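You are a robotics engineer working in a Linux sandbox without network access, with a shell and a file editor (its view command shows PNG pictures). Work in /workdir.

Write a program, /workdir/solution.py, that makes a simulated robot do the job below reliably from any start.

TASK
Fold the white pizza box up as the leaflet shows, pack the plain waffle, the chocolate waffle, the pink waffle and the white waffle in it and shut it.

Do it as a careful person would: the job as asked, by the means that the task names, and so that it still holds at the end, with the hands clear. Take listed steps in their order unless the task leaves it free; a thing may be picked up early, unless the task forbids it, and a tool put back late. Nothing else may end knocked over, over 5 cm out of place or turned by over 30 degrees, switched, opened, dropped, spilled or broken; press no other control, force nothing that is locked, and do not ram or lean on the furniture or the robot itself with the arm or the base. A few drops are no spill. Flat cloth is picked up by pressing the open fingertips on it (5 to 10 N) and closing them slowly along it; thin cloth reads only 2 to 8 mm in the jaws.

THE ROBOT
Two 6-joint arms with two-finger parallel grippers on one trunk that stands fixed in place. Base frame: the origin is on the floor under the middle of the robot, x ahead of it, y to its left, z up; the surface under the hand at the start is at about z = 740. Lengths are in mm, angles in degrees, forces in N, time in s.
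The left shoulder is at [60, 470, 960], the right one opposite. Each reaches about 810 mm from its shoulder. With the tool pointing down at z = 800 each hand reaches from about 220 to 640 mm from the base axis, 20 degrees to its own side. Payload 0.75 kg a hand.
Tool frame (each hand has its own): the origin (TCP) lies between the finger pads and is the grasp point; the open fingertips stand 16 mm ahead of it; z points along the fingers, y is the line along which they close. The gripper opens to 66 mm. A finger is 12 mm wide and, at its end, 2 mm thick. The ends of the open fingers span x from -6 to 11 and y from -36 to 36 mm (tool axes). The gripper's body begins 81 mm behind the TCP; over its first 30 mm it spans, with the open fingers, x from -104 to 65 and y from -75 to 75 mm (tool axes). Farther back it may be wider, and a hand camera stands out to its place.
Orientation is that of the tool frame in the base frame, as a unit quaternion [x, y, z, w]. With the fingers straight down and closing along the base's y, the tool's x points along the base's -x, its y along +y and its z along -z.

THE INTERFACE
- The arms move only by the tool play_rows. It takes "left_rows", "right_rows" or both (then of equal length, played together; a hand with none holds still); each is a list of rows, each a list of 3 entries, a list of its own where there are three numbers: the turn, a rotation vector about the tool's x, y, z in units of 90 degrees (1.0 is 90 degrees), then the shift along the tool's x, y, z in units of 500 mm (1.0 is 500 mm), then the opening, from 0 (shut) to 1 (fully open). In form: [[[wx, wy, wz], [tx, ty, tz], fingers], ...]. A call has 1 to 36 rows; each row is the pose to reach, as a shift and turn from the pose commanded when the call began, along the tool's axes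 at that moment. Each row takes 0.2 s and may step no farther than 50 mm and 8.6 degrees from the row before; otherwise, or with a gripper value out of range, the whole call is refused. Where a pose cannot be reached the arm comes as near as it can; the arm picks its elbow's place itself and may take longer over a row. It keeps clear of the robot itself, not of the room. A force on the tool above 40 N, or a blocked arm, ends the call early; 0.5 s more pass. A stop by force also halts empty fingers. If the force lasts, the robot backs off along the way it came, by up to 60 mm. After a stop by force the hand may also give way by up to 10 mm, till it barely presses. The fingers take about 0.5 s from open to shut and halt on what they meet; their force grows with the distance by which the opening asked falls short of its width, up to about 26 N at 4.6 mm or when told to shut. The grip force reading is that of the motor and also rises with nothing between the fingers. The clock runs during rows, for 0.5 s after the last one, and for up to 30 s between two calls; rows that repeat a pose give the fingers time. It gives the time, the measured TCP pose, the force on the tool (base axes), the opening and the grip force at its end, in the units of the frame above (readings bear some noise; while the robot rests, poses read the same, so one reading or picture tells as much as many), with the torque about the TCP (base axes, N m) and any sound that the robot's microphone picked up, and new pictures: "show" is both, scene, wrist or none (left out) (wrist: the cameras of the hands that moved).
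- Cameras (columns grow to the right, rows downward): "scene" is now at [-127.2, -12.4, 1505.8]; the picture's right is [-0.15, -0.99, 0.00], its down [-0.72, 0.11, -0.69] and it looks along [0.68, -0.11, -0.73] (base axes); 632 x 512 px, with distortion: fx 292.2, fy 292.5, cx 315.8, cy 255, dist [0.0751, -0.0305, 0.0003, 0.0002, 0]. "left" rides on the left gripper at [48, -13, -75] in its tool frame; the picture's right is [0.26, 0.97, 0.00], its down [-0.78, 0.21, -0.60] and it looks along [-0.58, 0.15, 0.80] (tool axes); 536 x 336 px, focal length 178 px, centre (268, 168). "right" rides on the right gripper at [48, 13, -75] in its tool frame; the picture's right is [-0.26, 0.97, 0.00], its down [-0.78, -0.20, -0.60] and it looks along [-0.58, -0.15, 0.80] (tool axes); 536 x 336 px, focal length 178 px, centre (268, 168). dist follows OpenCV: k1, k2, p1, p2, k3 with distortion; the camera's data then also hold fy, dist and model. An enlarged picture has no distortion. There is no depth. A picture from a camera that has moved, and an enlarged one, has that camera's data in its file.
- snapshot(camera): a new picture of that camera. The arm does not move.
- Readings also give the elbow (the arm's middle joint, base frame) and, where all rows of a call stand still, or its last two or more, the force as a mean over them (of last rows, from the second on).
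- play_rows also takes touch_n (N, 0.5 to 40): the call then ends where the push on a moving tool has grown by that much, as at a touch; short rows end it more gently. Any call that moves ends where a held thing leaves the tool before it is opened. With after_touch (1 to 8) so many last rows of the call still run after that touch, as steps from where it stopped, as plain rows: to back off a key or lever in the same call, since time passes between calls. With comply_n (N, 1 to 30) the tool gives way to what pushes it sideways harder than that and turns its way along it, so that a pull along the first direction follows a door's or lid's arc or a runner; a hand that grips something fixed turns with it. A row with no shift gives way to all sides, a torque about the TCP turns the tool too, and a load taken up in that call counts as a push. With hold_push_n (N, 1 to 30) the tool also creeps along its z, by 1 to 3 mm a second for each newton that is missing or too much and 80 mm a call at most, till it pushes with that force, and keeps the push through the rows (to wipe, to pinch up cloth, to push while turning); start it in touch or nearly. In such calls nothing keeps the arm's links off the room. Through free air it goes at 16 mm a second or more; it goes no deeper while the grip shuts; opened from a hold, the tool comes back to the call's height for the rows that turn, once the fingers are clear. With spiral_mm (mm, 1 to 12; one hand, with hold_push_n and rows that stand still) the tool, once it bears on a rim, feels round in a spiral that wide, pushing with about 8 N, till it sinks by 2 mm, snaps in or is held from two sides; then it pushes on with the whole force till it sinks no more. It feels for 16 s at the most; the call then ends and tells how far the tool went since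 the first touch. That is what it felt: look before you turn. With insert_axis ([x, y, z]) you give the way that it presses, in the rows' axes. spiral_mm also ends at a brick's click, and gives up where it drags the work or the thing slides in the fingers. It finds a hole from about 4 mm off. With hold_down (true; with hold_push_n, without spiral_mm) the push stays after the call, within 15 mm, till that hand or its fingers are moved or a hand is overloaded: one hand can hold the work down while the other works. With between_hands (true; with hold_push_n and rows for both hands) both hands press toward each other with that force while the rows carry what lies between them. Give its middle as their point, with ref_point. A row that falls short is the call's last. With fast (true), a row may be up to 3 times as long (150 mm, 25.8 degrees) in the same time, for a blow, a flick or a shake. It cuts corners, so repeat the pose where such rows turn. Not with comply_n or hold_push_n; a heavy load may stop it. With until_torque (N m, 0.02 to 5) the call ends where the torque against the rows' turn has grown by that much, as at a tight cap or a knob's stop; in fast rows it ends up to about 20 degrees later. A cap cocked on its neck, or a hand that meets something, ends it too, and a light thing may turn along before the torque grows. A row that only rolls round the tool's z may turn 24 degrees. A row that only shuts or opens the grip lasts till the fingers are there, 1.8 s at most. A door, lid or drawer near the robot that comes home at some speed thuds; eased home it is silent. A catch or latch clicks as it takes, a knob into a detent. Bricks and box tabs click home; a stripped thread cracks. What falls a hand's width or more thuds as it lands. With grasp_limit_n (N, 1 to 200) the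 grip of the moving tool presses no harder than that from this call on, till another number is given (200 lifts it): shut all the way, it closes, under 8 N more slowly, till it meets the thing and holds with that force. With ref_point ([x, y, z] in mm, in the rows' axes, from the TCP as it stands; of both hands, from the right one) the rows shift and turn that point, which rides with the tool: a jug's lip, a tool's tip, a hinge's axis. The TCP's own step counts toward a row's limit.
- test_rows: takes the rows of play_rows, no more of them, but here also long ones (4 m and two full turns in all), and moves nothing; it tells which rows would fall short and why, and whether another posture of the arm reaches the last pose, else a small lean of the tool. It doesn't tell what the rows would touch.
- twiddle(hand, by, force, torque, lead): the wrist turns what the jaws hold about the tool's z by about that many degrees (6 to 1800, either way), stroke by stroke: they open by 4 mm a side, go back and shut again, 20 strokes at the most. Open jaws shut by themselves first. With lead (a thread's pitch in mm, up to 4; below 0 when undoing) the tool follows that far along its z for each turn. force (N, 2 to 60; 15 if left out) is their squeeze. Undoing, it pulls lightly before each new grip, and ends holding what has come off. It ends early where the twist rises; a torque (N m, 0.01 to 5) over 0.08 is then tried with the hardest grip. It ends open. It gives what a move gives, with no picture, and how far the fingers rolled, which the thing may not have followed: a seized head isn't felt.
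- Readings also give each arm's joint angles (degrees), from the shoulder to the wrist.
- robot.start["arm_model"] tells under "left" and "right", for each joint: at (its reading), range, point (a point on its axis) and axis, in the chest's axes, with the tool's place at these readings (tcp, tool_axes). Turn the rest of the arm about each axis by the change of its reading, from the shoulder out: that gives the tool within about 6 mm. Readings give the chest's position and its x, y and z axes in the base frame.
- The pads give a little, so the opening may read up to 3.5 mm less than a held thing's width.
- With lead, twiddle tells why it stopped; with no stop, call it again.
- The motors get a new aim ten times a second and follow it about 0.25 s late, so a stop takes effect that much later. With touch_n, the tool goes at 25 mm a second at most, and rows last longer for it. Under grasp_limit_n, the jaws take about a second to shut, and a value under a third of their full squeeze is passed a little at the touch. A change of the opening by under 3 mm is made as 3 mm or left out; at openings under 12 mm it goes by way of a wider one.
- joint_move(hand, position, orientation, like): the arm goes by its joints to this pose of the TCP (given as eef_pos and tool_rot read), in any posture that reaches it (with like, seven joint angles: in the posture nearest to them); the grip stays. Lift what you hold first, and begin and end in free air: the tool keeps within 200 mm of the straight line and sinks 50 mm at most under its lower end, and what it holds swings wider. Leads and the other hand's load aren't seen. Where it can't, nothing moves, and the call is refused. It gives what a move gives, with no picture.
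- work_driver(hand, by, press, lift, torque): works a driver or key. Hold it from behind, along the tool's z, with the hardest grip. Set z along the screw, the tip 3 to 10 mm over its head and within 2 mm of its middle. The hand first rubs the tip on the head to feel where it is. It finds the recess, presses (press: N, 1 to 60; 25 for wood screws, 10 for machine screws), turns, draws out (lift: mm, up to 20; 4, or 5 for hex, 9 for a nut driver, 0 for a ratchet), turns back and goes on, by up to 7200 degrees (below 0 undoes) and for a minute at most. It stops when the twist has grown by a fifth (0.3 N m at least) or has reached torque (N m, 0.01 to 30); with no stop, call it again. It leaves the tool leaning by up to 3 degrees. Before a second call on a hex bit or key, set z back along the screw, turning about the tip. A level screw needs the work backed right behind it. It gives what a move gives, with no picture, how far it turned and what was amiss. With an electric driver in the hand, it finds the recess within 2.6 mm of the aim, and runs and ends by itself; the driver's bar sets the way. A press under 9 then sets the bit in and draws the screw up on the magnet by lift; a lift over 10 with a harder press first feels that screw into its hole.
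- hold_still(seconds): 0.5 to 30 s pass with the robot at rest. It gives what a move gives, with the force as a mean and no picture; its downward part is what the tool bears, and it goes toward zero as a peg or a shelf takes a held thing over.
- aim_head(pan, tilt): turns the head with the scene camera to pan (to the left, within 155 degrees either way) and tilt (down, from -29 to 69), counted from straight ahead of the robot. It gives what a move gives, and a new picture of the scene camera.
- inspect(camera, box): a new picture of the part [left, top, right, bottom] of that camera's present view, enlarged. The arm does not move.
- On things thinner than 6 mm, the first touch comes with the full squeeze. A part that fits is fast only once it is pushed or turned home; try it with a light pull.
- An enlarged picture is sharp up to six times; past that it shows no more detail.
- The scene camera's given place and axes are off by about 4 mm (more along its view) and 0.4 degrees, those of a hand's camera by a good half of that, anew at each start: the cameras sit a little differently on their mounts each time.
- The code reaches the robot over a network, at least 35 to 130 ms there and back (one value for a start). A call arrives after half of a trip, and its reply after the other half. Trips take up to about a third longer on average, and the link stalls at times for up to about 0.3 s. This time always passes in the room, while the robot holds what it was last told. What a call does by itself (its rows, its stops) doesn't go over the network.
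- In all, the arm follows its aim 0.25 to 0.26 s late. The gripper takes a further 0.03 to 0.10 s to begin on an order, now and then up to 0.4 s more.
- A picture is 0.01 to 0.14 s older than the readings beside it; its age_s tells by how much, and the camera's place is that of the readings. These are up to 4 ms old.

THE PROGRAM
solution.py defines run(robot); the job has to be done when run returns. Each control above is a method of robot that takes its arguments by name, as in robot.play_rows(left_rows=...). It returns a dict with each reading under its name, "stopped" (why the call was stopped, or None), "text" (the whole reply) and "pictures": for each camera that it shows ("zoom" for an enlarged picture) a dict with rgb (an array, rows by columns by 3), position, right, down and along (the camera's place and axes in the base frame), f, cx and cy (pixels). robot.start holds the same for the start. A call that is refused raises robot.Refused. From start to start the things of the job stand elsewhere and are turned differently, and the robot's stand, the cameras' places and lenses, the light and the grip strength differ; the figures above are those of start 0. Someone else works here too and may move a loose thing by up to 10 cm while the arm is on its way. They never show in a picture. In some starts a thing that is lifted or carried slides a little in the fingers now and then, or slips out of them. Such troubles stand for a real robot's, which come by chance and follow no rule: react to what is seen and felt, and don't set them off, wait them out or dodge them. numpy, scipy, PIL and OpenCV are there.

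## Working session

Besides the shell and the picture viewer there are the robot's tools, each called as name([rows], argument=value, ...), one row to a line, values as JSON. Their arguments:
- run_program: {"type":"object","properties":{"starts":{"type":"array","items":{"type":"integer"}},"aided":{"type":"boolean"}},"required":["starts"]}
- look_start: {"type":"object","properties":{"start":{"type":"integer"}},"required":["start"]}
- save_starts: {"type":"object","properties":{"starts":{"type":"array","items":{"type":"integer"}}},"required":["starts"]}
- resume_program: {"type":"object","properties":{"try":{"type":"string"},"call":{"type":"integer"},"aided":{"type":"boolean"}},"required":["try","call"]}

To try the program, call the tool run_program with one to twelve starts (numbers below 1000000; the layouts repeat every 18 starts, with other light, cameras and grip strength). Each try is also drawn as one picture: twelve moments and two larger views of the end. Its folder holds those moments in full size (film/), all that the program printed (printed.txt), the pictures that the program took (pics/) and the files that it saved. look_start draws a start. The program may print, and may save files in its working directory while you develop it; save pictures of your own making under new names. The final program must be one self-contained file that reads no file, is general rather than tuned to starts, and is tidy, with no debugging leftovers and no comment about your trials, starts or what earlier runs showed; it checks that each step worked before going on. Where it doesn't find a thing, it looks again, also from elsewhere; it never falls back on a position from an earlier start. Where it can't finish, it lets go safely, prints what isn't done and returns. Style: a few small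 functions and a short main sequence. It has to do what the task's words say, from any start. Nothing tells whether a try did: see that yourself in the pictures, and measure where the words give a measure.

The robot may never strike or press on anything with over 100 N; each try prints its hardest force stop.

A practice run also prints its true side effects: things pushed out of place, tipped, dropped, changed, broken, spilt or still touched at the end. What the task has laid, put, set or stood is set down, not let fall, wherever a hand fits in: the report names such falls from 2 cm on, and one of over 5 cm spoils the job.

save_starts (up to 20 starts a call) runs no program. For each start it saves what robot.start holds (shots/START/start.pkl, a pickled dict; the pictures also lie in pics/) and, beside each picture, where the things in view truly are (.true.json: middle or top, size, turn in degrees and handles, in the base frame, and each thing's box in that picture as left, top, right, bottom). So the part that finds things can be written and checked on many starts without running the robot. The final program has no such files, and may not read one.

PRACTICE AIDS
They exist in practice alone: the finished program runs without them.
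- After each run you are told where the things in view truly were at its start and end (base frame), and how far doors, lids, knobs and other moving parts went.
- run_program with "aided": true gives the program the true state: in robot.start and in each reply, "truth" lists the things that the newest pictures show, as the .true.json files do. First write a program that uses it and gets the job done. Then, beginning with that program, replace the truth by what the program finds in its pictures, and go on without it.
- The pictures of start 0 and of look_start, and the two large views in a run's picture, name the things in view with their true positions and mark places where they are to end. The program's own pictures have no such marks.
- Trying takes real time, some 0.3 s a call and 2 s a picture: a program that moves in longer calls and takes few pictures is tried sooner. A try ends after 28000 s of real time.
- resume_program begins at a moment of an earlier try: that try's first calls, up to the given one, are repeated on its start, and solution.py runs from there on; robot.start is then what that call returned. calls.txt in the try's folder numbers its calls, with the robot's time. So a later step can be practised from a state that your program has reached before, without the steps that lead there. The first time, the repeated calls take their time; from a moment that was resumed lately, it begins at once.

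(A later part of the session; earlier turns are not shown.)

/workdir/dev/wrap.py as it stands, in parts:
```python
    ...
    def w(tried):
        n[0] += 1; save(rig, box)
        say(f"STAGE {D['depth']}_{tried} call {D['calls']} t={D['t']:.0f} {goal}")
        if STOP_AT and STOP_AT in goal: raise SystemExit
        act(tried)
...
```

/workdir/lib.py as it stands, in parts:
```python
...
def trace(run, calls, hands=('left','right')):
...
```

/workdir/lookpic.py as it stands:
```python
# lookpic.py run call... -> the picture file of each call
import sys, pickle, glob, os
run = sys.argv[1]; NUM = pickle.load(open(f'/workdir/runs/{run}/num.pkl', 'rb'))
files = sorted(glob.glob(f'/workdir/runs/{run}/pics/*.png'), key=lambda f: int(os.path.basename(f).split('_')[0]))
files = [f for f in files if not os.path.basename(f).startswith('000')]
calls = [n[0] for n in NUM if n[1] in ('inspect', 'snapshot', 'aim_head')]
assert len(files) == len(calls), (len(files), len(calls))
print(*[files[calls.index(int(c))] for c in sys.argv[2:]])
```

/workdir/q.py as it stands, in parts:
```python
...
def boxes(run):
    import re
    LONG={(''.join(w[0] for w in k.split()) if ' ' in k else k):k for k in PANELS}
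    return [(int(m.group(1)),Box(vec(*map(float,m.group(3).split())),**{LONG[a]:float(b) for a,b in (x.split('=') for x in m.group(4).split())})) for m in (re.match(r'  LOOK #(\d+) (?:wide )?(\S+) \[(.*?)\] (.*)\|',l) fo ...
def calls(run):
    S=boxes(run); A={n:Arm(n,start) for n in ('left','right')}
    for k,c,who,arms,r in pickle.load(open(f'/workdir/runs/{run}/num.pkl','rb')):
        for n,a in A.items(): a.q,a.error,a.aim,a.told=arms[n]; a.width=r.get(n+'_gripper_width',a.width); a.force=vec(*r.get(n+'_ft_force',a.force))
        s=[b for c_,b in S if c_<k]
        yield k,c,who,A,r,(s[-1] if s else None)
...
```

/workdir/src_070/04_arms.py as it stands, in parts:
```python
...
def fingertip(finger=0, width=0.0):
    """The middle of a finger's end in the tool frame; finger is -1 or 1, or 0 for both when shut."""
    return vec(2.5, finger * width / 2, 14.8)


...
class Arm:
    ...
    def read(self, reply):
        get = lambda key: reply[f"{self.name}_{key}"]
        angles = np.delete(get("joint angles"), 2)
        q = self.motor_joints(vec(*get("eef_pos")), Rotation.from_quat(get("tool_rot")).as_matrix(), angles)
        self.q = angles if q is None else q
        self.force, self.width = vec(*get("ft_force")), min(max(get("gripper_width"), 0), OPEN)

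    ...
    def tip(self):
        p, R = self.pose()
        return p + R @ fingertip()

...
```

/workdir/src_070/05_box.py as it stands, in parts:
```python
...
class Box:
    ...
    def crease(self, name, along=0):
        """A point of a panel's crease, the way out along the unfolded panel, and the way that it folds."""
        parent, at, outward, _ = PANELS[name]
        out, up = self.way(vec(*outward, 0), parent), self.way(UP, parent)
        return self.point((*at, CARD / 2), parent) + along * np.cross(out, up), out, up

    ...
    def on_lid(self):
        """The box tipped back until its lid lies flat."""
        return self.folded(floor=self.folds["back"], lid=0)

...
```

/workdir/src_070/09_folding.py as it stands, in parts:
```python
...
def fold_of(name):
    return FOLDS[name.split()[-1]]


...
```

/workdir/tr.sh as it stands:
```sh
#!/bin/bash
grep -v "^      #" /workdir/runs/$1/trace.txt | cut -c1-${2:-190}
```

```bash
cd /workdir; cat pin_an.py; cat q.py; cat > pin2.py <<'E'
# pin2.py runs... -> one line per pinch
import sys, re, glob
rows=[]
for run in sys.argv[1:]:
    L=open(f'runs/{run}/trace.txt').read().split('\n'); name=None; before={}
    known={}
    for i,l in enumerate(L):
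        m=re.match(r'STAGE \d_(\d) call (\d+) .* get the (.*) off', l)
        if m: name,tried=m[3],int(m[1])
        if 'TRUE' in l:
            for k,v in re.findall(r'(\w+)=(-?\d+)', l.split('TRUE')[1]): known[k]=int(v)
        if 'cost pinch_up' in l:
            key=''.join(w[0] for w in name.split()) if ' ' in name else name
            seg=[]
            for l2 in L[i+1:]:
                seg.append(l2)
                if 'LOOK' in l2: break
            pin=[s for s in seg if 'pinch_up<act' in s]; pr=[s for s in seg if 'press<pinch' in s]
            get=lambda s:(list(map(float,re.search(r'tip\[(.*?)\]',s)[1].split())), list(map(float,re.search(r'F\[(.*?)\]',s)[1].split())), float(re.search(r' w([\d.]+)',s)[1]))
            look=seg[-1]; mm=re.search(rf'\b{key}=(-?\d+)', look.split('|')[0]); share=float(look.split()[2])
            t=[s for s in seg if 'TRUE' in s]; tv=re.search(rf'\b{key}=(-?\d+)', t[0].split('TRUE')[1]) if t else None
            if len(pin)>=3:
                a,b=get(pin[1]),get(pin[2])
                print(f"{run[:3]}/{run[9:]:2} {key:5} t{tried} {l.split('act')[1].strip():28} x={a[0][0]:.0f} z={a[0][2]:.1f} Fz={a[1][2]:.0f} w={a[2]:.1f} -> Fz={b[1][2]:3.0f} w={b[2]:.1f} was={known.get(key,0):2} seen={mm[1] if mm else 0:>2} true={tv[1] if tv else '-'}", 'STUCK' if share<0.3 else '', 'STOP' if any('STOP' in s for s in seg) else '')
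E
python3 pin2.py $(ls runs | grep -E "^0(59|68|70)") > /tmp/p.txt; wc -l /tmp/p.txt; grep -E " (rw|lw) " /tmp/p.txt | awk '{split($0,a,"x="); if (a[2]+0<400) print}' | cut -c1-140
```

```text
# python3 pin_an.py [-a] run... : one line a pinch (without -a: only those from flat that failed)
import re,sys
from q import *
ALL='-a' in sys.argv; only=[a[2:] for a in sys.argv if a.startswith('--')]
def pinches(run):
    lines=open(f'runs/{run}/trace.txt').read().split('\n'); L={k:(who,{n:(a.pose(),a.q,a.width) for n,a in A.items()},r,b) for k,c,who,A,r,b in calls(run)}
    cur=None; name=None; folds={}; pose=None
    for l in lines:
        m=re.match(r'STAGE .* get the (.*) off',l)
        if m: name=m.group(1)
        m=re.match(r"    cost pinch_up \S+ (\d+) \['(\w+)', (.*)\]",l)
        if m: key=''.join(w[0] for w in name.split()) if ' ' in name else name; cur=dict(run=run,name=name,key=key,hand=m.group(2),stance=m.group(3).replace(' ',''),finger=int(m.group(3).split(',')[-1]),pose=pose,before=folds.get(key,0),steps=[],note='')
        m=re.match(r'      #(\d+) \d+s play_ (press<pinch_up|pinch_up<act)',l)
        if m and cur:
            who,A,r,b=L[int(m.group(1))]; (p,R),q,w=A[cur['hand']]; c,out,up=Box(cur['pose']).crease(cur['name'])
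            tips=[p+R@fingertip(s*cur['finger'],w)-droop(R)*UP for s in (-1,1)]
            cur['steps'].append(dict(call=int(m.group(1)),who=who[0],tilt=np.degrees(np.arcsin(cur['finger']*R[2,1])),w=w,inner=(tips[0]-c)@out,iz=tips[0][2]-TABLE,outer=(tips[1]-c)@out-fold_of(cur['name']).length,oz=tips[1][2]-TABLE,
                 F=r[cur['hand']+'_ft_force'][2],H=np.dot(r[cur['hand']+'_ft_force'],out),T=np.dot(r[cur['hand']+'_ft_torque'],np.cross(out,UP)),q=q))
        if cur and 'TROUBLE' in l: cur['note']=l.split('Trouble')[-1][:22]
        m=re.match(r'  LOOK #\d+ \S+ \[(.*?)\] (.*)\|',l)
        if m:
            pose=vec(*map(float,m.group(1).split())); folds={a:float(b) for a,b in (x.split('=') for x in m.group(2).split())}
            if cur: cur['after']=folds.get(cur['key'],0); cur['moved']=(vec(*(pose-cur['pose'])[:2],0)@Box(cur['pose']).crease(cur['name'])[1]); yield cur; cur=None
def line(c):
    s=c['steps']; n=sum(x['who']=='press' for x in s); f=lambda x:f"t{x['tilt']:.1f} w{x['w']:.1f} i({x['inner']:.1f},{x['iz']:.1f}) o({x['outer']:.1f},{x['oz']:.1f}) F{x['F']:.0f} T{x['T']:.2f}"
    if len(s)<n+2 or not n: return f"{c['run'][9:]} {c['key']} {c['note']}"
    return f"{c['run'][9:]} {c['key']} {c['hand'][0]}{c['stance']} {c['before']:.0f}>{c['after']:.0f} mv{c['moved']:.0f} | {f(s[n-1])} | w{s[n+1]['w']:.1f} i{s[n+1]['inner']:.1f} o{s[n+1]['outer']:.1f} T{s[n+1]['T']:.2f} | "+(f"t{s[n+2]['tilt']:.0f} w{s[n+2]['w']:.0f} i{s[n+2]['inner']:.0f}" if len(s)>n+2 else '')+c['note']
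if __name__=='__main__':
    for run in sys.argv[1:]:
        if run[0]=='-': continue
        for c in pinches(run):
            if (ALL or c['after']<5) and (not only or c['key'] in only): print(line(c))
import pickle,glob,sys,numpy as np
exec(''.join(open(f).read() for f in sorted(glob.glob('/workdir/src/*.py'))))
np.set_printoptions(precision=1,suppress=True,linewidth=200)
start=pickle.load(open('/workdir/shots/16/start.pkl','rb'))
def states(run):
    return sorted((pickle.load(open(f,'rb')) for f in glob.glob(f'/workdir/runs/{run}/st*.pkl')),key=lambda s:s['calls'])
def boxes(run):
    import re
    LONG={(''.join(w[0] for w in k.split()) if ' ' in k else k):k for k in PANELS}
    return [(int(m.group(1)),Box(vec(*map(float,m.group(3).split())),**{LONG[a]:float(b) for a,b in (x.split('=') for x in m.group(4).split())})) for m in (re.match(r'  LOOK #(\d+) (?:wide )?(\S+) \[(.*?)\] (.*)\|',l) for l in open(f'/workdir/runs/{run}/trace.txt')) if m]
def calls(run):
    S=boxes(run); A={n:Arm(n,start) for n in ('left','right')}
    for k,c,who,arms,r in pickle.load(open(f'/workdir/runs/{run}/num.pkl','rb')):
        for n,a in A.items(): a.q,a.error,a.aim,a.told=arms[n]; a.width=r.get(n+'_gripper_width',a.width); a.force=vec(*r.get(n+'_ft_force',a.force))
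        s=[b for c_,b in S if c_<k]
        yield k,c,who,A,r,(s[-1] if s else None)
def local(b,p): return turn(UP,b.pose[2]).T@(p-vec(*b.pose[:2],TABLE))
349 /tmp/p.txt
059/20 rw    t0 3 ['right', 0, 0, 1]         x=314 z=742.4 Fz=26 w=52.5 -> Fz= 18 w=37.8 was= 0 seen=19 true=-  
059/23 rw    t0 0 ['right', 0, 0, 1]         x=311 z=740.7 Fz=25 w=52.2 -> Fz= 20 w=38.8 was= 0 seen=18 true=-  
059/26 rw    t0 3 ['right', 0, 0, 1]         x=316 z=741.5 Fz=26 w=53.0 -> Fz= 16 w=38.6 was= 0 seen=19 true=-  
059/28 rw    t0 0 ['right', 0, 0, 1]         x=303 z=742.0 Fz=25 w=52.1 -> Fz=  2 w=6.1 was= 0 seen=13 true=-  
059/28 rw    t1 4 ['right', 0, 0, 1]         x=320 z=742.4 Fz=25 w=50.9 -> Fz= 16 w=37.2 was= 0 seen=27 true=-  
059/30 rw    t0 3 ['right', 0, 0, 1]         x=316 z=741.8 Fz=27 w=53.6 -> Fz=  1 w=4.8 was= 0 seen=15 true=-  
059/30 rw    t1 8 ['right', 0, -5, 1]        x=329 z=742.8 Fz=24 w=50.0 -> Fz= 20 w=35.2 was= 0 seen=30 true=-  
059/31 rw    t0 5 ['right', 0, -5, 1]        x=321 z=743.9 Fz=28 w=52.5 -> Fz= 18 w=38.1 was= 0 seen=20 true=-  
059/32 rw    t0 0 ['right', 0, 0, 1]         x=312 z=740.2 Fz=26 w=53.0 -> Fz= 18 w=38.1 was= 0 seen=21 true=-  
059/32 rw    t0 3 ['right', 0, 0, 1]         x=317 z=740.9 Fz=25 w=49.1 -> Fz= 21 w=33.4 was= 0 seen=27 true=-  
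059/35 rw    t0 5 ['right', 0, -5, 1]        x=314 z=742.5 Fz=30 w=53.5 -> Fz= 18 w=37.8 was= 0 seen=20 true=-  
068/36 rw    t0 9 ['right', 0, -5, 1]        x=319 z=741.0 Fz=26 w=53.1 -> Fz= 17 w=38.3 was= 0 seen=19 true=-  
068/37 lw    t0 0 ['left', 0, 0, -1]         x=314 z=743.6 Fz=24 w=52.5 -> Fz=  2 w=18.2 was= 0 seen=12 true=-  
068/37 lw    t1 0 ['left', 0, 0, -1]         x=322 z=744.2 Fz=20 w=51.2 -> Fz= 15 w=36.8 was= 0 seen=27 true=-  
068/40 rw    t0 5 ['right', 0, -5, 1]        x=314 z=742.1 Fz=24 w=52.4 -> Fz= 16 w=38.1 was= 0 seen=19 true=-  
068/40 rw    t0 5 ['right', 0, -5, 1]        x=314 z=742.6 Fz=28 w=51.5 -> Fz= 18 w=37.2 was= 0 seen=37 true=28 STUCK 
068/42 rw    t0 6 ['right', 0, 0, 1]         x=296 z=740.5 Fz=24 w=52.1 -> Fz= 16 w=38.1 was= 0 seen=16 true=-  
068/43 lw    t0 0 ['left', 0, 0, -1]         x=314 z=741.4 Fz=25 w=52.9 -> Fz=  2 w=0.0 was= 0 seen=14 true=-  
068/43 lw    t1 0 ['left', 0, 0, -1]         x=318 z=741.9 Fz=28 w=51.9 -> Fz= 16 w=36.5 was= 0 seen=27 true=-  
068/45 rw    t0 4 ['right', 0, 0, 1]         x=317 z=741.2 Fz=27 w=53.8 -> Fz= 18 w=38.1 was= 0 seen=20 true=-  
068/47 rw    t0 15 ['right', 0, -15, 1]      x=315 z=743.2 Fz=28 w=52.2 -> Fz= 21 w=38.5 was= 0 seen=19 true=-  
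068/48 rw    t0 5 ['right', 0, -5, 1]        x=314 z=742.4 Fz=27 w=53.1 -> Fz= 20 w=38.2 was= 0 seen=20 true=-  
068/49 rw    t0 3 ['right', 0, 0, 1]         x=305 z=741.9 Fz=26 w=51.8 -> Fz= 18 w=38.1 was= 0 seen=20 true=-  
068/51 lw    t0 0 ['left', 0, 0, -1]         x=316 z=743.6 Fz=23 w=53.2 -> Fz=  7 w=26.2 was= 0 seen=14 true=-  
068/51 lw    t1 0 ['left', 0, 0, -1]         x=322 z=744.2 Fz=20 w=49.5 -> Fz= 15 w=37.0 was= 0 seen=27 true=-  
070/52 rw    t0 2 ['right', 0, 0, 1]         x=305 z=739.1 Fz=26 w=50.7 -> Fz= 19 w=38.1 was= 0 seen=19 true=-  
070/53 rw    t0 5 ['right', 0, -5, 1]        x=307 z=742.1 Fz=27 w=53.3 -> Fz=  7 w=19.3 was= 0 seen=15 true=-  
070/53 rw    t0 6 ['right', 0, -5, 1]        x=314 z=742.8 Fz=26 w=51.8 -> Fz= 19 w=38.2 was= 0 seen= 8 true=27 STUCK 
070/54 rw    t0 10 ['right', 0, -5, 1]       x=324 z=741.1 Fz=30 w=51.6 -> Fz= 18 w=37.7 was= 0 seen=19 true=-  
070/55 lw    t0 0 ['left', 0, 0, -1]         x=313 z=741.2 Fz=25 w=51.1 -> Fz=  6 w=19.9 was= 0 seen=13 true=-  
070/55 lw    t1 0 ['left', 0, 0, -1]         x=314 z=741.9 Fz=21 w=49.1 -> Fz= 16 w=37.4 was= 0 seen=46 true=27 STUCK 
070/56 rw    t0 8 ['right', 0, -5, 1]        x=313 z=740.0 Fz=25 w=51.1 -> Fz= 19 w=38.8 was= 0 seen=20 true=-  
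070/57 rw    t0 10 ['right', 0, -10, 1]      x=315 z=742.3 Fz=27 w=52.8 -> Fz= 19 w=38.6 was= 0 seen=19 true=-  
070/58 rw    t0 13 ['right', 0, 0, 1]        x=291 z=739.7 Fz=27 w=52.3 -> Fz= 19 w=38.0 was= 0 seen=20 true=-  
070/59 rw    t0 6 ['right', 0, -5, 1]        x=323 z=741.7 Fz=24 w=54.3 -> Fz=  2 w=11.8 was= 0 seen= 4 true=-  
070/59 rw    t1 3 ['right', 0, 0, 1]         x=320 z=741.4 Fz=26 w=53.2 -> Fz= 17 w=37.8 was= 0 seen=22 true=-  
070/60 rw    t0 1 ['right', 0, 0, 1]         x=307 z=741.4 Fz=27 w=52.8 -> Fz= 18 w=38.0 was= 0 seen=16 true=-  
070/62 rw    t0 0 ['right', 0, 0, 1]         x=304 z=741.0 Fz=27 w=52.2 -> Fz=  6 w=19.7 was= 0 seen=13 true=-  
070/62 rw    t1 4 ['right', 0, 0, 1]         x=316 z=741.9 Fz=22 w=51.3 -> Fz= 19 w=37.4 was= 0 seen=27 true=-  
070/64 rw    t0 4 ['right', 0, 0, 1]         x=311 z=741.0 Fz=26 w=53.9 -> Fz= 17 w=38.1 was= 0 seen=20 true=-  
070/68 rw    t0 0 ['right', 0, 0, 1]         x=315 z=740.8 Fz=24 w=52.4 -> Fz=  8 w=26.3 was= 0 seen=15 true=-  
```

```bash
cd /workdir; python3 - <<'E'
import re, collections
G=collections.defaultdict(list)
for l in open('/tmp/p.txt'):
    k=l.split()[1]; t=int(l.split()[2][1]); x=float(re.search(r'x=(\d+)',l)[1]); w0,w1=map(float,re.findall(r'w=([\d.]+)',l)); seen=int(re.search(r'seen= ?(-?\d+)',l)[1]); F=float(re.search(r'-> Fz= *(-?\d+)',l)[1])
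    kind={'rw':'wing','lw':'wing','rs':'side','ls':'side'}.get(k,k); 
    if kind in('wing','side'): kind+=' near' if x<400 else ' far'
    G[kind,min(t,2)].append(f"{w1:.0f}/{F:.0f}>{seen}"+('!' if 'STUCK' in l else '')+('S' if 'STOP' in l else ''))
for k in sorted(G): print(k,len(G[k]),' '.join(G[k]))
E
```

```text
('flap', 0) 29 26/8>13 13/2>11 38/17>17 38/15>16 38/16>18 38/16>16 11/2>10 38/18>19 38/15>17 38/15>19 27/9>14 38/17>19 38/13>17 38/19>17 12/7>8 39/21>19 38/17>18 20/3>15 17/2>10 38/17>18 38/17>16 38/16>18 38/18>17 38/17>17 14/2>11 38/19>20 38/16>18 38/16>16 38/16>17
('flap', 1) 7 37/17>26 38/17>25 37/19>24 35/18>28 38/22>16 38/18>23 38/19>24
('liner', 0) 37 27/6>3 30/8>2 45/17>9 30/6>0 44/18>11 20/2>3 17/2>2 24/5>36 50/20>17 46/20>16 44/20>16 15/1>4 45/17>15 49/20>14 52/-2>3S 44/18>14 48/19>16 50/21>14 48/20>16 28/6>2 49/18>13 4/2>0 49/20>11 49/20>17 15/2>36 45/17>0 49/19>18 44/16>16 49/20>13 45/17>13 44/18>12 45/19>15 48/19>16 45/18>11 44/18>9 49/18>15 32/8>2
('liner', 1) 24 46/17>17 45/19>16 42/18>19 47/19>16 42/21>21 46/16>16 45/20>17 47/17>17 42/21>25 44/20>13 43/19>22 43/22>25 45/20>15 43/21>22 45/18>16 42/20>21 42/20>13 46/22>28 42/18>24 42/21>19 42/19>23 42/20>21 42/22>20 44/17>16
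('liner', 2) 2 42/16>19 0/10>20!
('side far', 0) 36 3/2>7 23/6>8 0/2>4 0/2>0 24/9>8 19/3>10 0/2>7 14/6>5 0/4>6 5/4>5 12/4>12 0/1>7 0/2>7 3/3>0 0/1>6 18/3>10 5/2>0 0/2>11 15/6>6 30/13>12 7/5>5 13/7>5 0/2>9 16/6>11 0/3>0 0/2>7 0/1>0 0/4>8 0/3>5 13/4>8 15/2>9 0/0>0 0/2>9 10/3>6 23/4>9 45/16>18
('side far', 1) 35 46/20>21 46/17>21 45/16>18 0/1>0 49/0>9S 46/16>23 45/17>18 46/19>19 46/18>21 46/15>20 45/16>25 45/19>21 45/17>20 47/19>18 46/18>19 46/14>23 2/4>4 45/17>24 45/16>18 45/16>23 44/19>18 46/18>21 53/-0>12S 45/17>24 10/7>0 45/19>19 45/16>18 57/5>16S 45/19>21 56/0>11S 46/13>22 6/5>0 46/18>22 46/20>20 45/15>22
('side far', 2) 10 10/5>13 44/19>26 46/17>20 46/20>19 45/15>26 37/8>15 43/20>27 46/16>22 10/6>13 43/15>25
('side near', 0) 36 29/7>12 28/6>11 30/3>13 16/2>8 23/6>9 0/2>9 30/3>12 53/4>12S 30/4>12 0/2>7 28/11>11 31/3>12 46/16>19 50/3>11S 53/1>10S 12/3>10 30/6>16 0/6>0 28/8>10 30/7>12 28/3>13 19/3>8 22/5>8 30/9>14 17/3>6 21/2>12 23/4>8 33/10>13 29/6>12 5/1>11 27/5>12 25/4>11 17/3>12 16/1>8 20/3>13 16/2>10
('side near', 1) 33 45/19>25 46/17>23 41/20>30 46/17>22 46/17>22 46/18>23 45/17>25 45/16>25 46/16>20 45/19>25 46/17>24 45/18>25 46/16>23 46/14>23 0/2>8 46/16>24 46/16>23 44/16>26 46/16>22 46/17>23 45/18>27 46/17>20 46/16>25 46/14>21 45/19>25 44/20>27 46/17>24 44/17>26 46/16>25 45/-1>20S 46/15>21 43/21>28 46/17>24
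('side near', 2) 2 44/19>26 46/20>22
('wing far', 0) 30 16/5>12 18/8>12 0/4>12 10/5>13 0/5>15 15/6>14 10/7>11 0/3>11 0/4>11 13/9>15 19/6>12 20/4>15 0/4>14 20/4>11 18/3>8 0/3>17 0/5>14 0/5>12 0/2>9 20/6>14 8/4>12 16/2>16 35/12>29 0/1>0 0/1>14 0/5>12 26/8>17 20/5>14 10/6>13 23/9>14
('wing far', 1) 26 37/18>24 37/16>24 37/17>24 37/19>27 36/18>28 37/17>26 37/18>23 37/16>22 37/17>23 36/16>52 37/16>25 35/16>29 33/22>51 38/16>23 35/12>24 37/18>28 36/16>54 38/16>21 35/16>26 37/17>24 12/6>14 36/18>27 36/18>24 36/17>27 37/18>27 37/17>25
('wing far', 2) 1 37/17>27
('wing near', 0) 33 38/18>19 39/20>18 39/16>19 6/2>13 5/1>15 38/18>20 38/18>21 33/21>27 38/18>20 38/17>19 18/2>12 38/16>19 37/18>37! 38/16>16 0/2>14 38/18>20 38/21>19 38/20>20 38/18>20 26/7>14 38/19>19 19/7>15 38/19>8! 38/18>19 20/6>13 39/19>20 39/19>19 38/19>20 12/2>4 38/18>16 20/6>13 38/17>20 26/8>15
('wing near', 1) 8 37/16>27 35/20>30 37/15>27 36/16>27 37/15>27 37/16>46! 38/17>22 37/19>27
```

```bash
cd /workdir; ls runs/070_start55/film; python3 lookpic.py 070_start55 465 467; ls dev | tail -30; cat mont.py
```

```text
00_0s.png
01_36s.png
02_88s.png
03_117s.png
04_170s.png
05_240s.png
06_339s.png
07_465s.png
08_645s.png
09_754s.png
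10_861s.png
11_881s.png
/workdir/runs/070_start55/pics/515_zoom.png /workdir/runs/070_start55/pics/517_scene.png
e23.py
e24.py
e25.py
e26.py
e27.py
e28.py
e29.py
e3.py
e4.py
e5.py
e6.py
e7.py
e8.py
e9.py
exp.py
fit.py
geo.py
kin.py
lid.py
look.py
moves.py
pack.py
plan.py
waffle.py
wrap.py
x1.py
x2.py
x3.py
x4.py
x5.py
import sys
from PIL import Image, ImageDraw
out=sys.argv[1]; cols=int(sys.argv[2]); fs=sys.argv[3:]
ims=[Image.open(f).convert('RGB') for f in fs]
w=max(i.size[0] for i in ims); h=max(i.size[1] for i in ims)
W=Image.new('RGB',(w*cols,h*((len(ims)+cols-1)//cols)))
for j,im in enumerate(ims):
    ImageDraw.Draw(im).text((3,3),fs[j].split('/')[-1],fill=(255,255,0))
    W.paste(im,((j%cols)*w,(j//cols)*h))
W.save(out)
```

View /workdir/runs/070_start55/film.png

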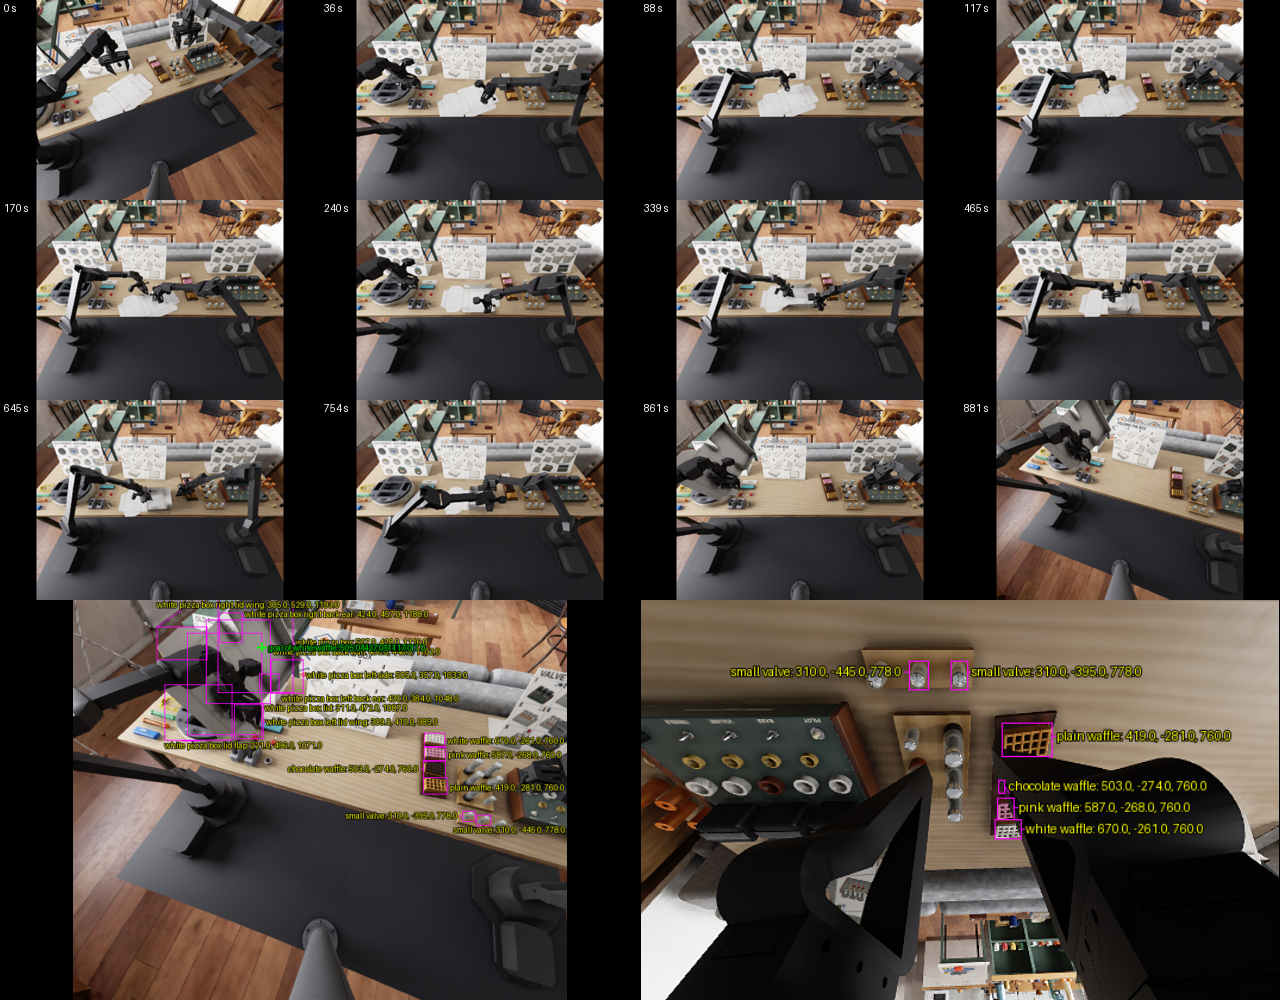

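```bash
cd /workdir; ./tr.sh 070_start68 | tail -24 | cut -c1-200; awk '/STAGE 1_1 call .* fold the left wing/{f=1} f{print; n++} n>34{exit}' runs/070_start68/trace.txt | cut -c1-130; cat sw_an.py
```

```text
    cost easiest tow 1 ['left', 'front', 0, 0, 1]
  LOOK #450 0.94 [435.  125.5 179.6] floor=31 front=90 ledge=80 liner=100 back=32 flap=19 rs=89 rfe=88 rbe=90 rw=15 ls=89 lfe=88 lbe=88 lw=27 | off [ 4.  14.5  0.6] 
    cost sweep act 25 ['left', '.', '.']
  LOOK #475 0.93 [433.5 123.8 179.6] floor=32 front=90 ledge=80 liner=100 back=32 flap=19 rs=89 rfe=88 rbe=90 rw=39 ls=89 lfe=88 lbe=88 lw=26 | off [ 3.5 14.8  0.6] 
STAGE 1_1 call 475 t=896 fold the right wing
    cost sweep act 25 ['left', '.', '.']
  LOOK #500 0.90 [432.5 122.4 179.7] floor=32 front=90 ledge=80 liner=100 back=32 flap=19 rs=89 rfe=88 rbe=90 rw=97 ls=89 lfe=88 lbe=87 lw=25 | off [ 3.5 14.4  0.7] 
STAGE 1_0 call 500 t=948 fold the left wing
STAGE 2_0 call 500 t=948 move the box
    cost easiest tow 0 ['right', 'right side', 0, 0, 1]
  LOOK #511 0.87 [386.1 124.3 179.8] floor=32 front=90 ledge=80 liner=100 back=32 flap=19 rs=89 rfe=88 rbe=91 rw=97 ls=89 lfe=88 lbe=87 lw=27 | off [ 4.1 14.3  0.8] 
    cost sweep act 23 ['right', '.', '.']
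  LOOK #536 0.87 [385.7 124.8 179.8] floor=32 front=90 ledge=80 liner=100 back=32 flap=19 rs=89 rfe=88 rbe=90 rw=97 ls=89 lfe=88 lbe=88 lw=27 | off [ 3.7 13.8  0.8] 
STAGE 1_1 call 536 t=1019 fold the left wing
    cost sweep act 23 ['right', '.', '.']
  LOOK #561 0.89 [384.6 126.4 179.8] floor=32 front=90 ledge=80 liner=100 back=31 flap=19 rs=89 rfe=88 rbe=90 rw=97 ls=89 lfe=88 lbe=87 lw=25 | off [ 3.6 14.4  0.8] 
STAGE 1_2 call 561 t=1070 fold the left wing
    cost sweep act 23 ['right', '.', '.']
  LOOK #586 0.91 [384.2 127.2 179.7] floor=32 front=90 ledge=80 liner=100 back=32 flap=19 rs=89 rfe=88 rbe=90 rw=97 ls=89 lfe=88 lbe=87 lw=26 | off [ 4.2 14.2  0.7] 
STAGE 1_3 call 586 t=1121 fold the left wing
    cost sweep act 23 ['right', '.', '.']
  LOOK #611 0.89 [383.8 127.9 179.7] floor=32 front=90 ledge=80 liner=100 back=31 flap=19 rs=89 rfe=88 rbe=90 rw=97 ls=89 lfe=88 lbe=87 lw=26 | off [ 3.8 13.9  0.7] 
  TROUBLE Trouble could not fold the left wing @ fold_lid>fold_in>achieve>achieve
END t=1170 calls=611 retries=['get right side off x2', 'get liner off table x2', 'get left wing off x2', 'fold right wing x2', 'fold left wing x4']
STAGE 1_1 call 536 t=1019 fold the left wing
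    cost sweep act 23 ['right', '.', '.']
      #537 1028s joint come_down<sweep L tip[364.1 -17.  951.6] F[-3.  6. -0.] w0.0 
      #538 1032s play_ come_down<sweep L tip[384.6 -74.  752.3] F[-2.  4.  3.] w0.0 
      #539 1033s play_ come_down<sweep L tip[384.8 -75.5 745.4] F[-3.  7.  3.] w0.0 
      #540 1034s play_ press<sweep L tip[384.8 -75.  742.7] F[ 2. -6. 10.] w0.0 
      #541 1036s play_ press<sweep L tip[384.9 -74.8 742.8] F[ 6. -7. 17.] w0.0 
      #542 1037s play_ press<sweep L tip[384.8 -74.7 742.7] F[  8. -14.  22.] w0.0 
      #543 1038s joint come_down<sweep R tip[ 493.3 -163.5  947.8] F[-7. -4. -0.] w0.0 
      #544 1042s play_ come_down<sweep R tip[ 531.3 -114.1  752.2] F[-6. -4.  2.] w0.0 
      #545 1044s play_ come_down<sweep R tip[ 530.6 -114.2  743.6] F[-4. -2.  2.] w0.0 
      #546 1045s play_ sweep<act R tip[ 527.1 -115.3  744.8] F[11.  5. -4.] w0.0 
      #547 1046s play_ carry<sweep R tip[ 521.8 -114.   760.4] F[ 4.  2. -5.] w0.0 
      #548 1048s play_ carry<sweep R tip[ 505.4 -107.2  771.9] F[ 6.  3. -4.] w0.0 
      #549 1049s play_ carry<sweep R tip[ 489.8 -113.   772.3] F[ 7.  4. -4.] w0.0 
      #550 1050s play_ carry<sweep R tip[ 476.5 -112.6  772. ] F[ 8.  5. -3.] w0.0 
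      #551 1051s play_ carry<sweep R tip[ 465.9 -115.4  764.9] F[ 8.  7. -2.] w0.0 
      #552 1052s play_ carry<sweep R tip[ 459.8 -118.4  753. ] F[ 5.  3. -3.] w0.0 
      #553 1053s play_ carry<sweep R tip[ 458.  -117.8  748.1] F[0. 1. 2.] w0.0 
      #554 1055s play_ carry<sweep R tip[ 455.  -115.8  747. ] F[-1. -1. -1.] w0.0 
      #555 1057s hold_ sweep<act 
      #556 1059s play_ sweep<act R tip[ 505.2 -114.8  772.3] F[-7. -4.  0.] w0.0 
      #557 1062s play_ rise<sweep R tip[ 476.4 -154.   928. ] F[8. 5. 1.] w0.0 
      #558 1066s play_ rise<sweep L tip[368.8 -28.9 932.5] F[ 4. -9. -1.] w0.0 
      #559 1068s joint park<look L tip[292.9 398.4 996.7] F[ 4. -1.  2.] w0.0 
      #560 1070s joint park<look R tip[ 291.6 -398.2  996.7] F[4. 1. 2.] w0.0 
      #561 1070s inspe sighting<sighting 
  LOOK #561 0.89 [384.6 126.4 179.8] floor=32 front=90 ledge=80 liner=100 back=31 flap=19 rs=89 rfe=88 rbe=90 rw=97 ls=89 lfe=88 l
STAGE 1_2 call 561 t=1070 fold the left wing
    cost sweep act 23 ['right', '.', '.']
      #562 1078s joint come_down<sweep L tip[362.4 -14.8 950.9] F[-3.  8. -0.] w0.0 
      #563 1082s play_ come_down<sweep L tip[384.1 -73.6 752.1] F[-2.  3.  3.] w0.0 
      #564 1084s play_ come_down<sweep L tip[384.3 -75.2 747.6] F[ 1. -1.  2.] w0.0 
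      #565 1085s play_ press<sweep L tip[383.5 -73.  742.9] F[ 3. -5. 10.] w0.0 
      #566 1086s play_ press<sweep L tip[383.5 -72.7 742.9] F[ 4. -6. 16.] w0.0 
import sys,glob,os,re; runs=sys.argv[1:]; sys.argv=['x']; exec(open('looks.py').read())
start=pickle.load(open('/workdir/shots/16/start.pkl','rb'))
for run in runs:
    NUM=pickle.load(open(f'runs/{run}/num.pkl','rb')); T=open(f'runs/{run}/trace.txt').read().split('\n')
    goal={}; g=''; last=''
    for l in T:
        m=re.match(r'STAGE \S+ call \d+ t=\d+ (fold the .*)',l)
        if m: g=m.group(1)[9:]
        m=re.match(r'  LOOK #(\d+) (wide )?(\S+) \[(.*?)\] (.*)\| off (.*)', l)
        if m: last=m
        m=re.match(r'      #(\d+)',l)
        if m: goal[int(m.group(1))]=(g,last)
    for i,n in enumerate(NUM):
        if n[2][:2]==['carry','sweep'] and NUM[i-1][2][0]=='come_down':
            name,m=goal[n[0]]
            if 'ear' in name: continue
            folds={LONG[a]:float(b) for a,b in (x.split('=') for x in m.group(5).split())}
            box=Box(vec(*map(float,m.group(4).split())),**folds).on_lid(); c,out,up=box.crease(name)
            arm=max(('left','right'),key=lambda a:np.linalg.norm(n[3][a][2][0]-NUM[i-1][3][a][2][0])); A=Arm(arm,start); s=''
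            for k in (i-1,i,i+1):
                A.q,A.error,A.aim,_=NUM[k][3][arm]; t=A.tip()-c; a=A.aim[0]+A.aim[1]@fingertip()-c
                s+=f' ({t@out:.0f},{t@up:.0f})/({a@out:.0f},{a@up:.0f})'
            R=NUM[i-1][3][arm][2][1]
            print(run[9:],n[0],short(name),f'{folds.get(name,0):.0f}',arm[0],s,'lean out %.0f'%np.degrees(np.arctan2(-R[:,2]@out,-R[2,2])),'close.out %.1f'%abs(R[:,1]@out))
```

```bash
cd /workdir; ./tr.sh 070_start68 | grep LOOK | sed 's/\].*| off/] off/' | cut -c1-80 | sed -n '1,30p' | awk 'NR%3==1'; cat > sw2.py <<'E'
# sw2.py runs... : start of each non-ear sweep
import sys,re
from q import *
for run in sys.argv[1:]:
    T=open(f'runs/{run}/trace.txt').read().split('\n'); goal={}; g=''
    for l in T:
        m=re.match(r'STAGE \S+ call \d+ t=\d+ fold the (.*)',l)
        if m: g=m[1]
        m=re.match(r'      #(\d+)',l)
        if m: goal[int(m[1])]=g
    B=boxes(run); cur=None; prev={}
    for k,c,who,A,r,b in calls(run):
        if who[:2]==['sweep','act'] and c=='play_rows' and cur is None and 'ear' not in goal[k] and last[0]=='come_down':
            arm=min(A,key=lambda a:np.linalg.norm(A[a].aim[3])); name=goal[k]; cr,out,up=b.on_lid().crease(name)
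            R=A[arm].aim[1]; after=[x for c_,x in B if c_>k][0].folds[name]
            cur=f"{run[9:]} {k} {name:10} {b.folds[name]:2.0f}>{after:3.0f} {arm[0]} x{out[0]:+.0f} lean{np.degrees(np.arctan2(-R[:,2]@out,-R[2,2])):3.0f} cl{abs(R[:,1]@out):.1f} "; n=0
        if cur and c=='play_rows':
            t=A[arm].tip()-cr; a=A[arm].aim[0]+A[arm].aim[1]@fingertip()-cr
            cur+=f" {np.hypot(t@out,t@up):.0f}/{np.hypot(a@out,a@up):.0f}@{np.degrees(np.arctan2(t@up,t@out)):.0f}"; n+=1
            if n==4: print(cur, 'MISS' if after<fold_of(name).enough else ''); cur=None
        last=who
E
python3 sw2.py $(ls runs | grep ^070) | sort -k3,4 -s
```

```text
  LOOK #5 0.97 [387.2 200.6 187.5] off [4.2 2.6 0.5] 
  LOOK #59 0.97 [370.7 199.2 189.6] off [3.7 2.2 0.6] 
  LOOK #107 0.97 [437.4 128.2 178.9] off [ 4.4  3.2 -0.1] 
  LOOK #171 0.94 [443.4 125.8 178.3] off [4.4 2.8 0.3] 
  LOOK #236 0.93 [383.  122.8 179.7] off [5.  2.8 0.7] 
  LOOK #287 0.93 [421.7 115.9 182.5] off [4.7 2.9 0.5] 
  LOOK #359 0.88 [424.8 112.  184.3] off [4.8 3.  0.3] 
  LOOK #396 0.82 [376.  122.1 173.8] off [4.  2.1 0.8] 
  LOOK #439 0.82 [382.7 130.5 179.5] off [4.7 2.5 0.5] 
  LOOK #500 0.90 [432.5 122.4 179.7] off [ 3.5 14.4  0.7] 
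57 685 flap       18> 61 r x+0 lean 11 cl0.0  45/44@-0 42/36@20 37/36@56 35/35@78 
54 543 flap       19> 71 r x-0 lean 11 cl0.0  44/44@-1 40/36@23 37/36@51 35/35@80 
58 779 flap       19> 70 r x+0 lean 11 cl0.0  44/44@0 39/36@22 35/36@50 36/35@77 
64 511 flap       19> 71 r x-0 lean 11 cl0.0  45/44@-1 42/36@19 36/36@58 34/35@80 
56 598 flap       20> 73 r x-0 lean 11 cl0.0  45/44@-1 41/36@19 35/36@52 35/35@81 
62 581 flap       20> 71 r x+0 lean 11 cl0.0  43/44@-0 38/36@21 34/36@50 36/35@76 
60 575 flap       21> 58 r x+0 lean 11 cl0.0  44/44@1 39/36@22 34/36@49 35/35@78 
52 845 flap       25> 70 r x+0 lean 11 cl0.0  43/44@1 36/36@23 35/36@49 37/35@78 
59 626 flap       25> 71 r x+0 lean 11 cl0.0  44/44@-1 37/36@23 34/36@49 35/35@77 
52 191 left side  28> 87 l x+1 lean 10 cl1.0  50/53@10 49/46@29 45/45@47 41/44@75 
53 143 left side  19> 19 l x+1 lean 14 cl1.0  50/53@8 49/46@28 52/45@48 39/44@90 MISS
53 178 left side  20> 88 l x+1 lean 11 cl1.0  53/53@12 48/46@27 44/45@48 42/44@73 
54 154 left side  19> 93 l x+1 lean 11 cl1.0  52/53@10 51/46@29 51/45@47 49/44@72 
55 145 left side  25> 90 r x-1 lean  0 cl0.0  58/53@1 51/46@22 44/45@48 43/44@75 
56 154 left side  21> 89 l x+1 lean 11 cl1.0  52/53@11 50/46@27 47/45@50 45/44@72 
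57 168 left side  22> 89 l x+1 lean 11 cl1.0  52/53@10 48/46@26 47/45@49 45/44@72 
58 82 left side  22> 88 l x+1 lean 10 cl1.0  50/53@9 48/46@28 47/45@49 45/44@74 
59 206 left side  25> 87 l x+1 lean 12 cl1.0  49/53@5 47/46@27 46/45@49 45/44@73 
60 156 left side  22> 89 l x+1 lean 11 cl1.0  51/53@9 49/46@28 49/45@50 48/44@71 
62 154 left side  20> 89 l x+1 lean 11 cl1.0  52/53@10 50/46@26 48/45@50 46/44@73 
64 82 left side  22> 87 l x+1 lean 11 cl1.0  49/53@6 48/46@28 48/45@49 47/44@75 
68 69 left side  18> 87 l x+1 lean 11 cl1.0  48/53@3 46/46@27 45/45@48 44/44@74 
52 820 left wing  21>100 r x+1 lean -1 cl1.0  45/45@14 43/37@30 42/36@54 39/36@78 
54 518 left wing  24> 99 r x+1 lean -0 cl1.0  43/45@12 40/37@31 41/36@48 40/36@71 
56 535 left wing  15> 16 r x+1 lean -0 cl1.0  44/45@16 42/37@35 30/37@55 30/36@84 MISS
56 573 left wing  29> 99 r x+1 lean 12 cl1.0  40/45@6 38/37@26 39/36@50 37/36@74 
57 660 left wing  25>101 r x+1 lean -1 cl1.0  46/45@19 43/37@34 44/37@50 44/36@66 
58 754 left wing  27> 99 r x+1 lean -0 cl1.0  44/45@14 41/37@31 40/37@52 38/36@74 
59 601 left wing  24> 99 r x+1 lean 11 cl1.0  41/45@9 39/37@27 37/37@48 34/36@75 
60 550 left wing  16>100 r x+1 lean 11 cl1.0  45/45@14 43/37@29 40/37@53 35/36@77 
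62 556 left wing  28> 99 r x+1 lean -0 cl1.0  43/45@13 41/37@30 41/36@48 40/36@73 
64 486 left wing  25> 99 r x+1 lean 11 cl1.0  41/45@9 40/37@30 38/36@50 36/36@76 
68 521 left wing  27> 27 r x+1 lean 11 cl1.0  39/45@7 39/37@29 41/36@53 30/36@92 MISS
68 546 left wing  27> 25 r x+1 lean 11 cl1.0  40/45@5 39/37@29 35/36@59 31/36@85 MISS
68 571 left wing  25> 26 r x+1 lean 11 cl1.0  40/45@7 39/37@29 42/36@49 32/36@96 MISS
68 596 left wing  26> 26 r x+1 lean 11 cl1.0  41/45@6 40/38@28 39/37@50 32/36@94 MISS
52 82 right side 20> 89 l x-1 lean  0 cl0.0  57/53@-0 51/46@25 47/45@47 44/44@76 
53 82 right side 25> 89 r x-1 lean 11 cl1.0  51/53@2 47/46@26 47/45@46 47/44@74 
54 82 right side 21> 88 r x-1 lean  1 cl0.0  57/53@1 50/46@20 49/45@44 46/44@77 
55 84 right side 16> 89 l x+1 lean 19 cl0.9  50/53@4 49/46@24 48/45@45 46/44@71 
56 82 right side 27> 87 l x-1 lean 11 cl1.0  51/53@3 46/46@27 45/45@48 44/44@77 
57 82 right side 24> 88 l x-1 lean  9 cl0.0  53/53@2 48/46@25 44/45@49 44/44@76 
58 154 right side 27> 87 r x-1 lean  0 cl1.0  55/53@3 48/46@27 46/45@47 44/44@75 
59 82 right side 25> 89 l x-1 lean 11 cl0.0  54/53@0 47/46@23 45/45@50 44/44@76 
60 84 right side 20> 89 l x-1 lean 10 cl1.0  52/53@0 47/46@25 45/45@50 44/44@78 
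62 82 right side 21> 90 l x-1 lean 11 cl0.0  55/53@1 49/46@23 44/45@51 44/44@77 
64 143 right side 28> 88 r x-1 lean 11 cl0.0  55/53@0 47/46@25 45/45@47 44/44@72 
68 130 right side 24> 88 l x-1 lean 10 cl0.1  55/53@2 48/46@24 45/45@49 44/44@77 
52 784 right wing 19>100 l x-1 lean 11 cl0.1  47/45@2 45/37@22 43/37@40 38/36@86 
53 524 right wing 15> 11 l x-1 lean 11 cl0.1  45/45@5 35/37@34 34/37@62 35/36@85 MISS
53 572 right wing  8>  8 l x-1 lean  4 cl0.3  78/72@178 89/79@167 103/85@163 120/97@163 MISS
54 482 right wing 19> 96 r x-1 lean 11 cl0.0  46/45@1 42/37@24 38/37@48 36/36@83 
56 463 right wing 20> 49 r x-1 lean 11 cl0.0  45/45@1 42/37@21 37/37@48 37/36@81 MISS
56 499 right wing 55> 99 r x-1 lean 11 cl0.0  37/45@2 35/37@30 35/36@58 35/36@82 
57 599 right wing 19> 21 l x-1 lean 11 cl1.0  42/45@4 40/37@24 39/37@41 39/36@104 MISS
57 624 right wing 21> 98 l x-1 lean 11 cl1.0  42/45@3 39/37@23 39/37@43 38/36@79 
58 718 right wing 21> 95 r x-1 lean 11 cl0.0  45/45@1 41/37@23 37/37@49 36/36@79 
59 565 right wing 23> 99 l x-1 lean 11 cl0.1  47/45@1 44/37@21 42/37@40 37/36@81 
60 514 right wing 20> 98 l x-1 lean 11 cl1.0  43/45@1 40/37@23 38/37@44 38/36@76 
62 520 right wing 27> 98 r x-1 lean 11 cl0.0  45/45@-0 39/37@24 38/37@48 37/36@76 
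64 450 right wing 20> 98 l x-1 lean 11 cl0.1  46/45@3 44/37@22 42/36@40 37/36@86 
68 460 right wing 15> 39 l x-1 lean  0 cl0.0  47/45@-0 45/37@20 42/37@41 44/36@116 MISS
68 485 right wing 39> 97 l x-1 lean  0 cl0.0  48/44@1 39/37@28 35/36@53 36/36@73 
```

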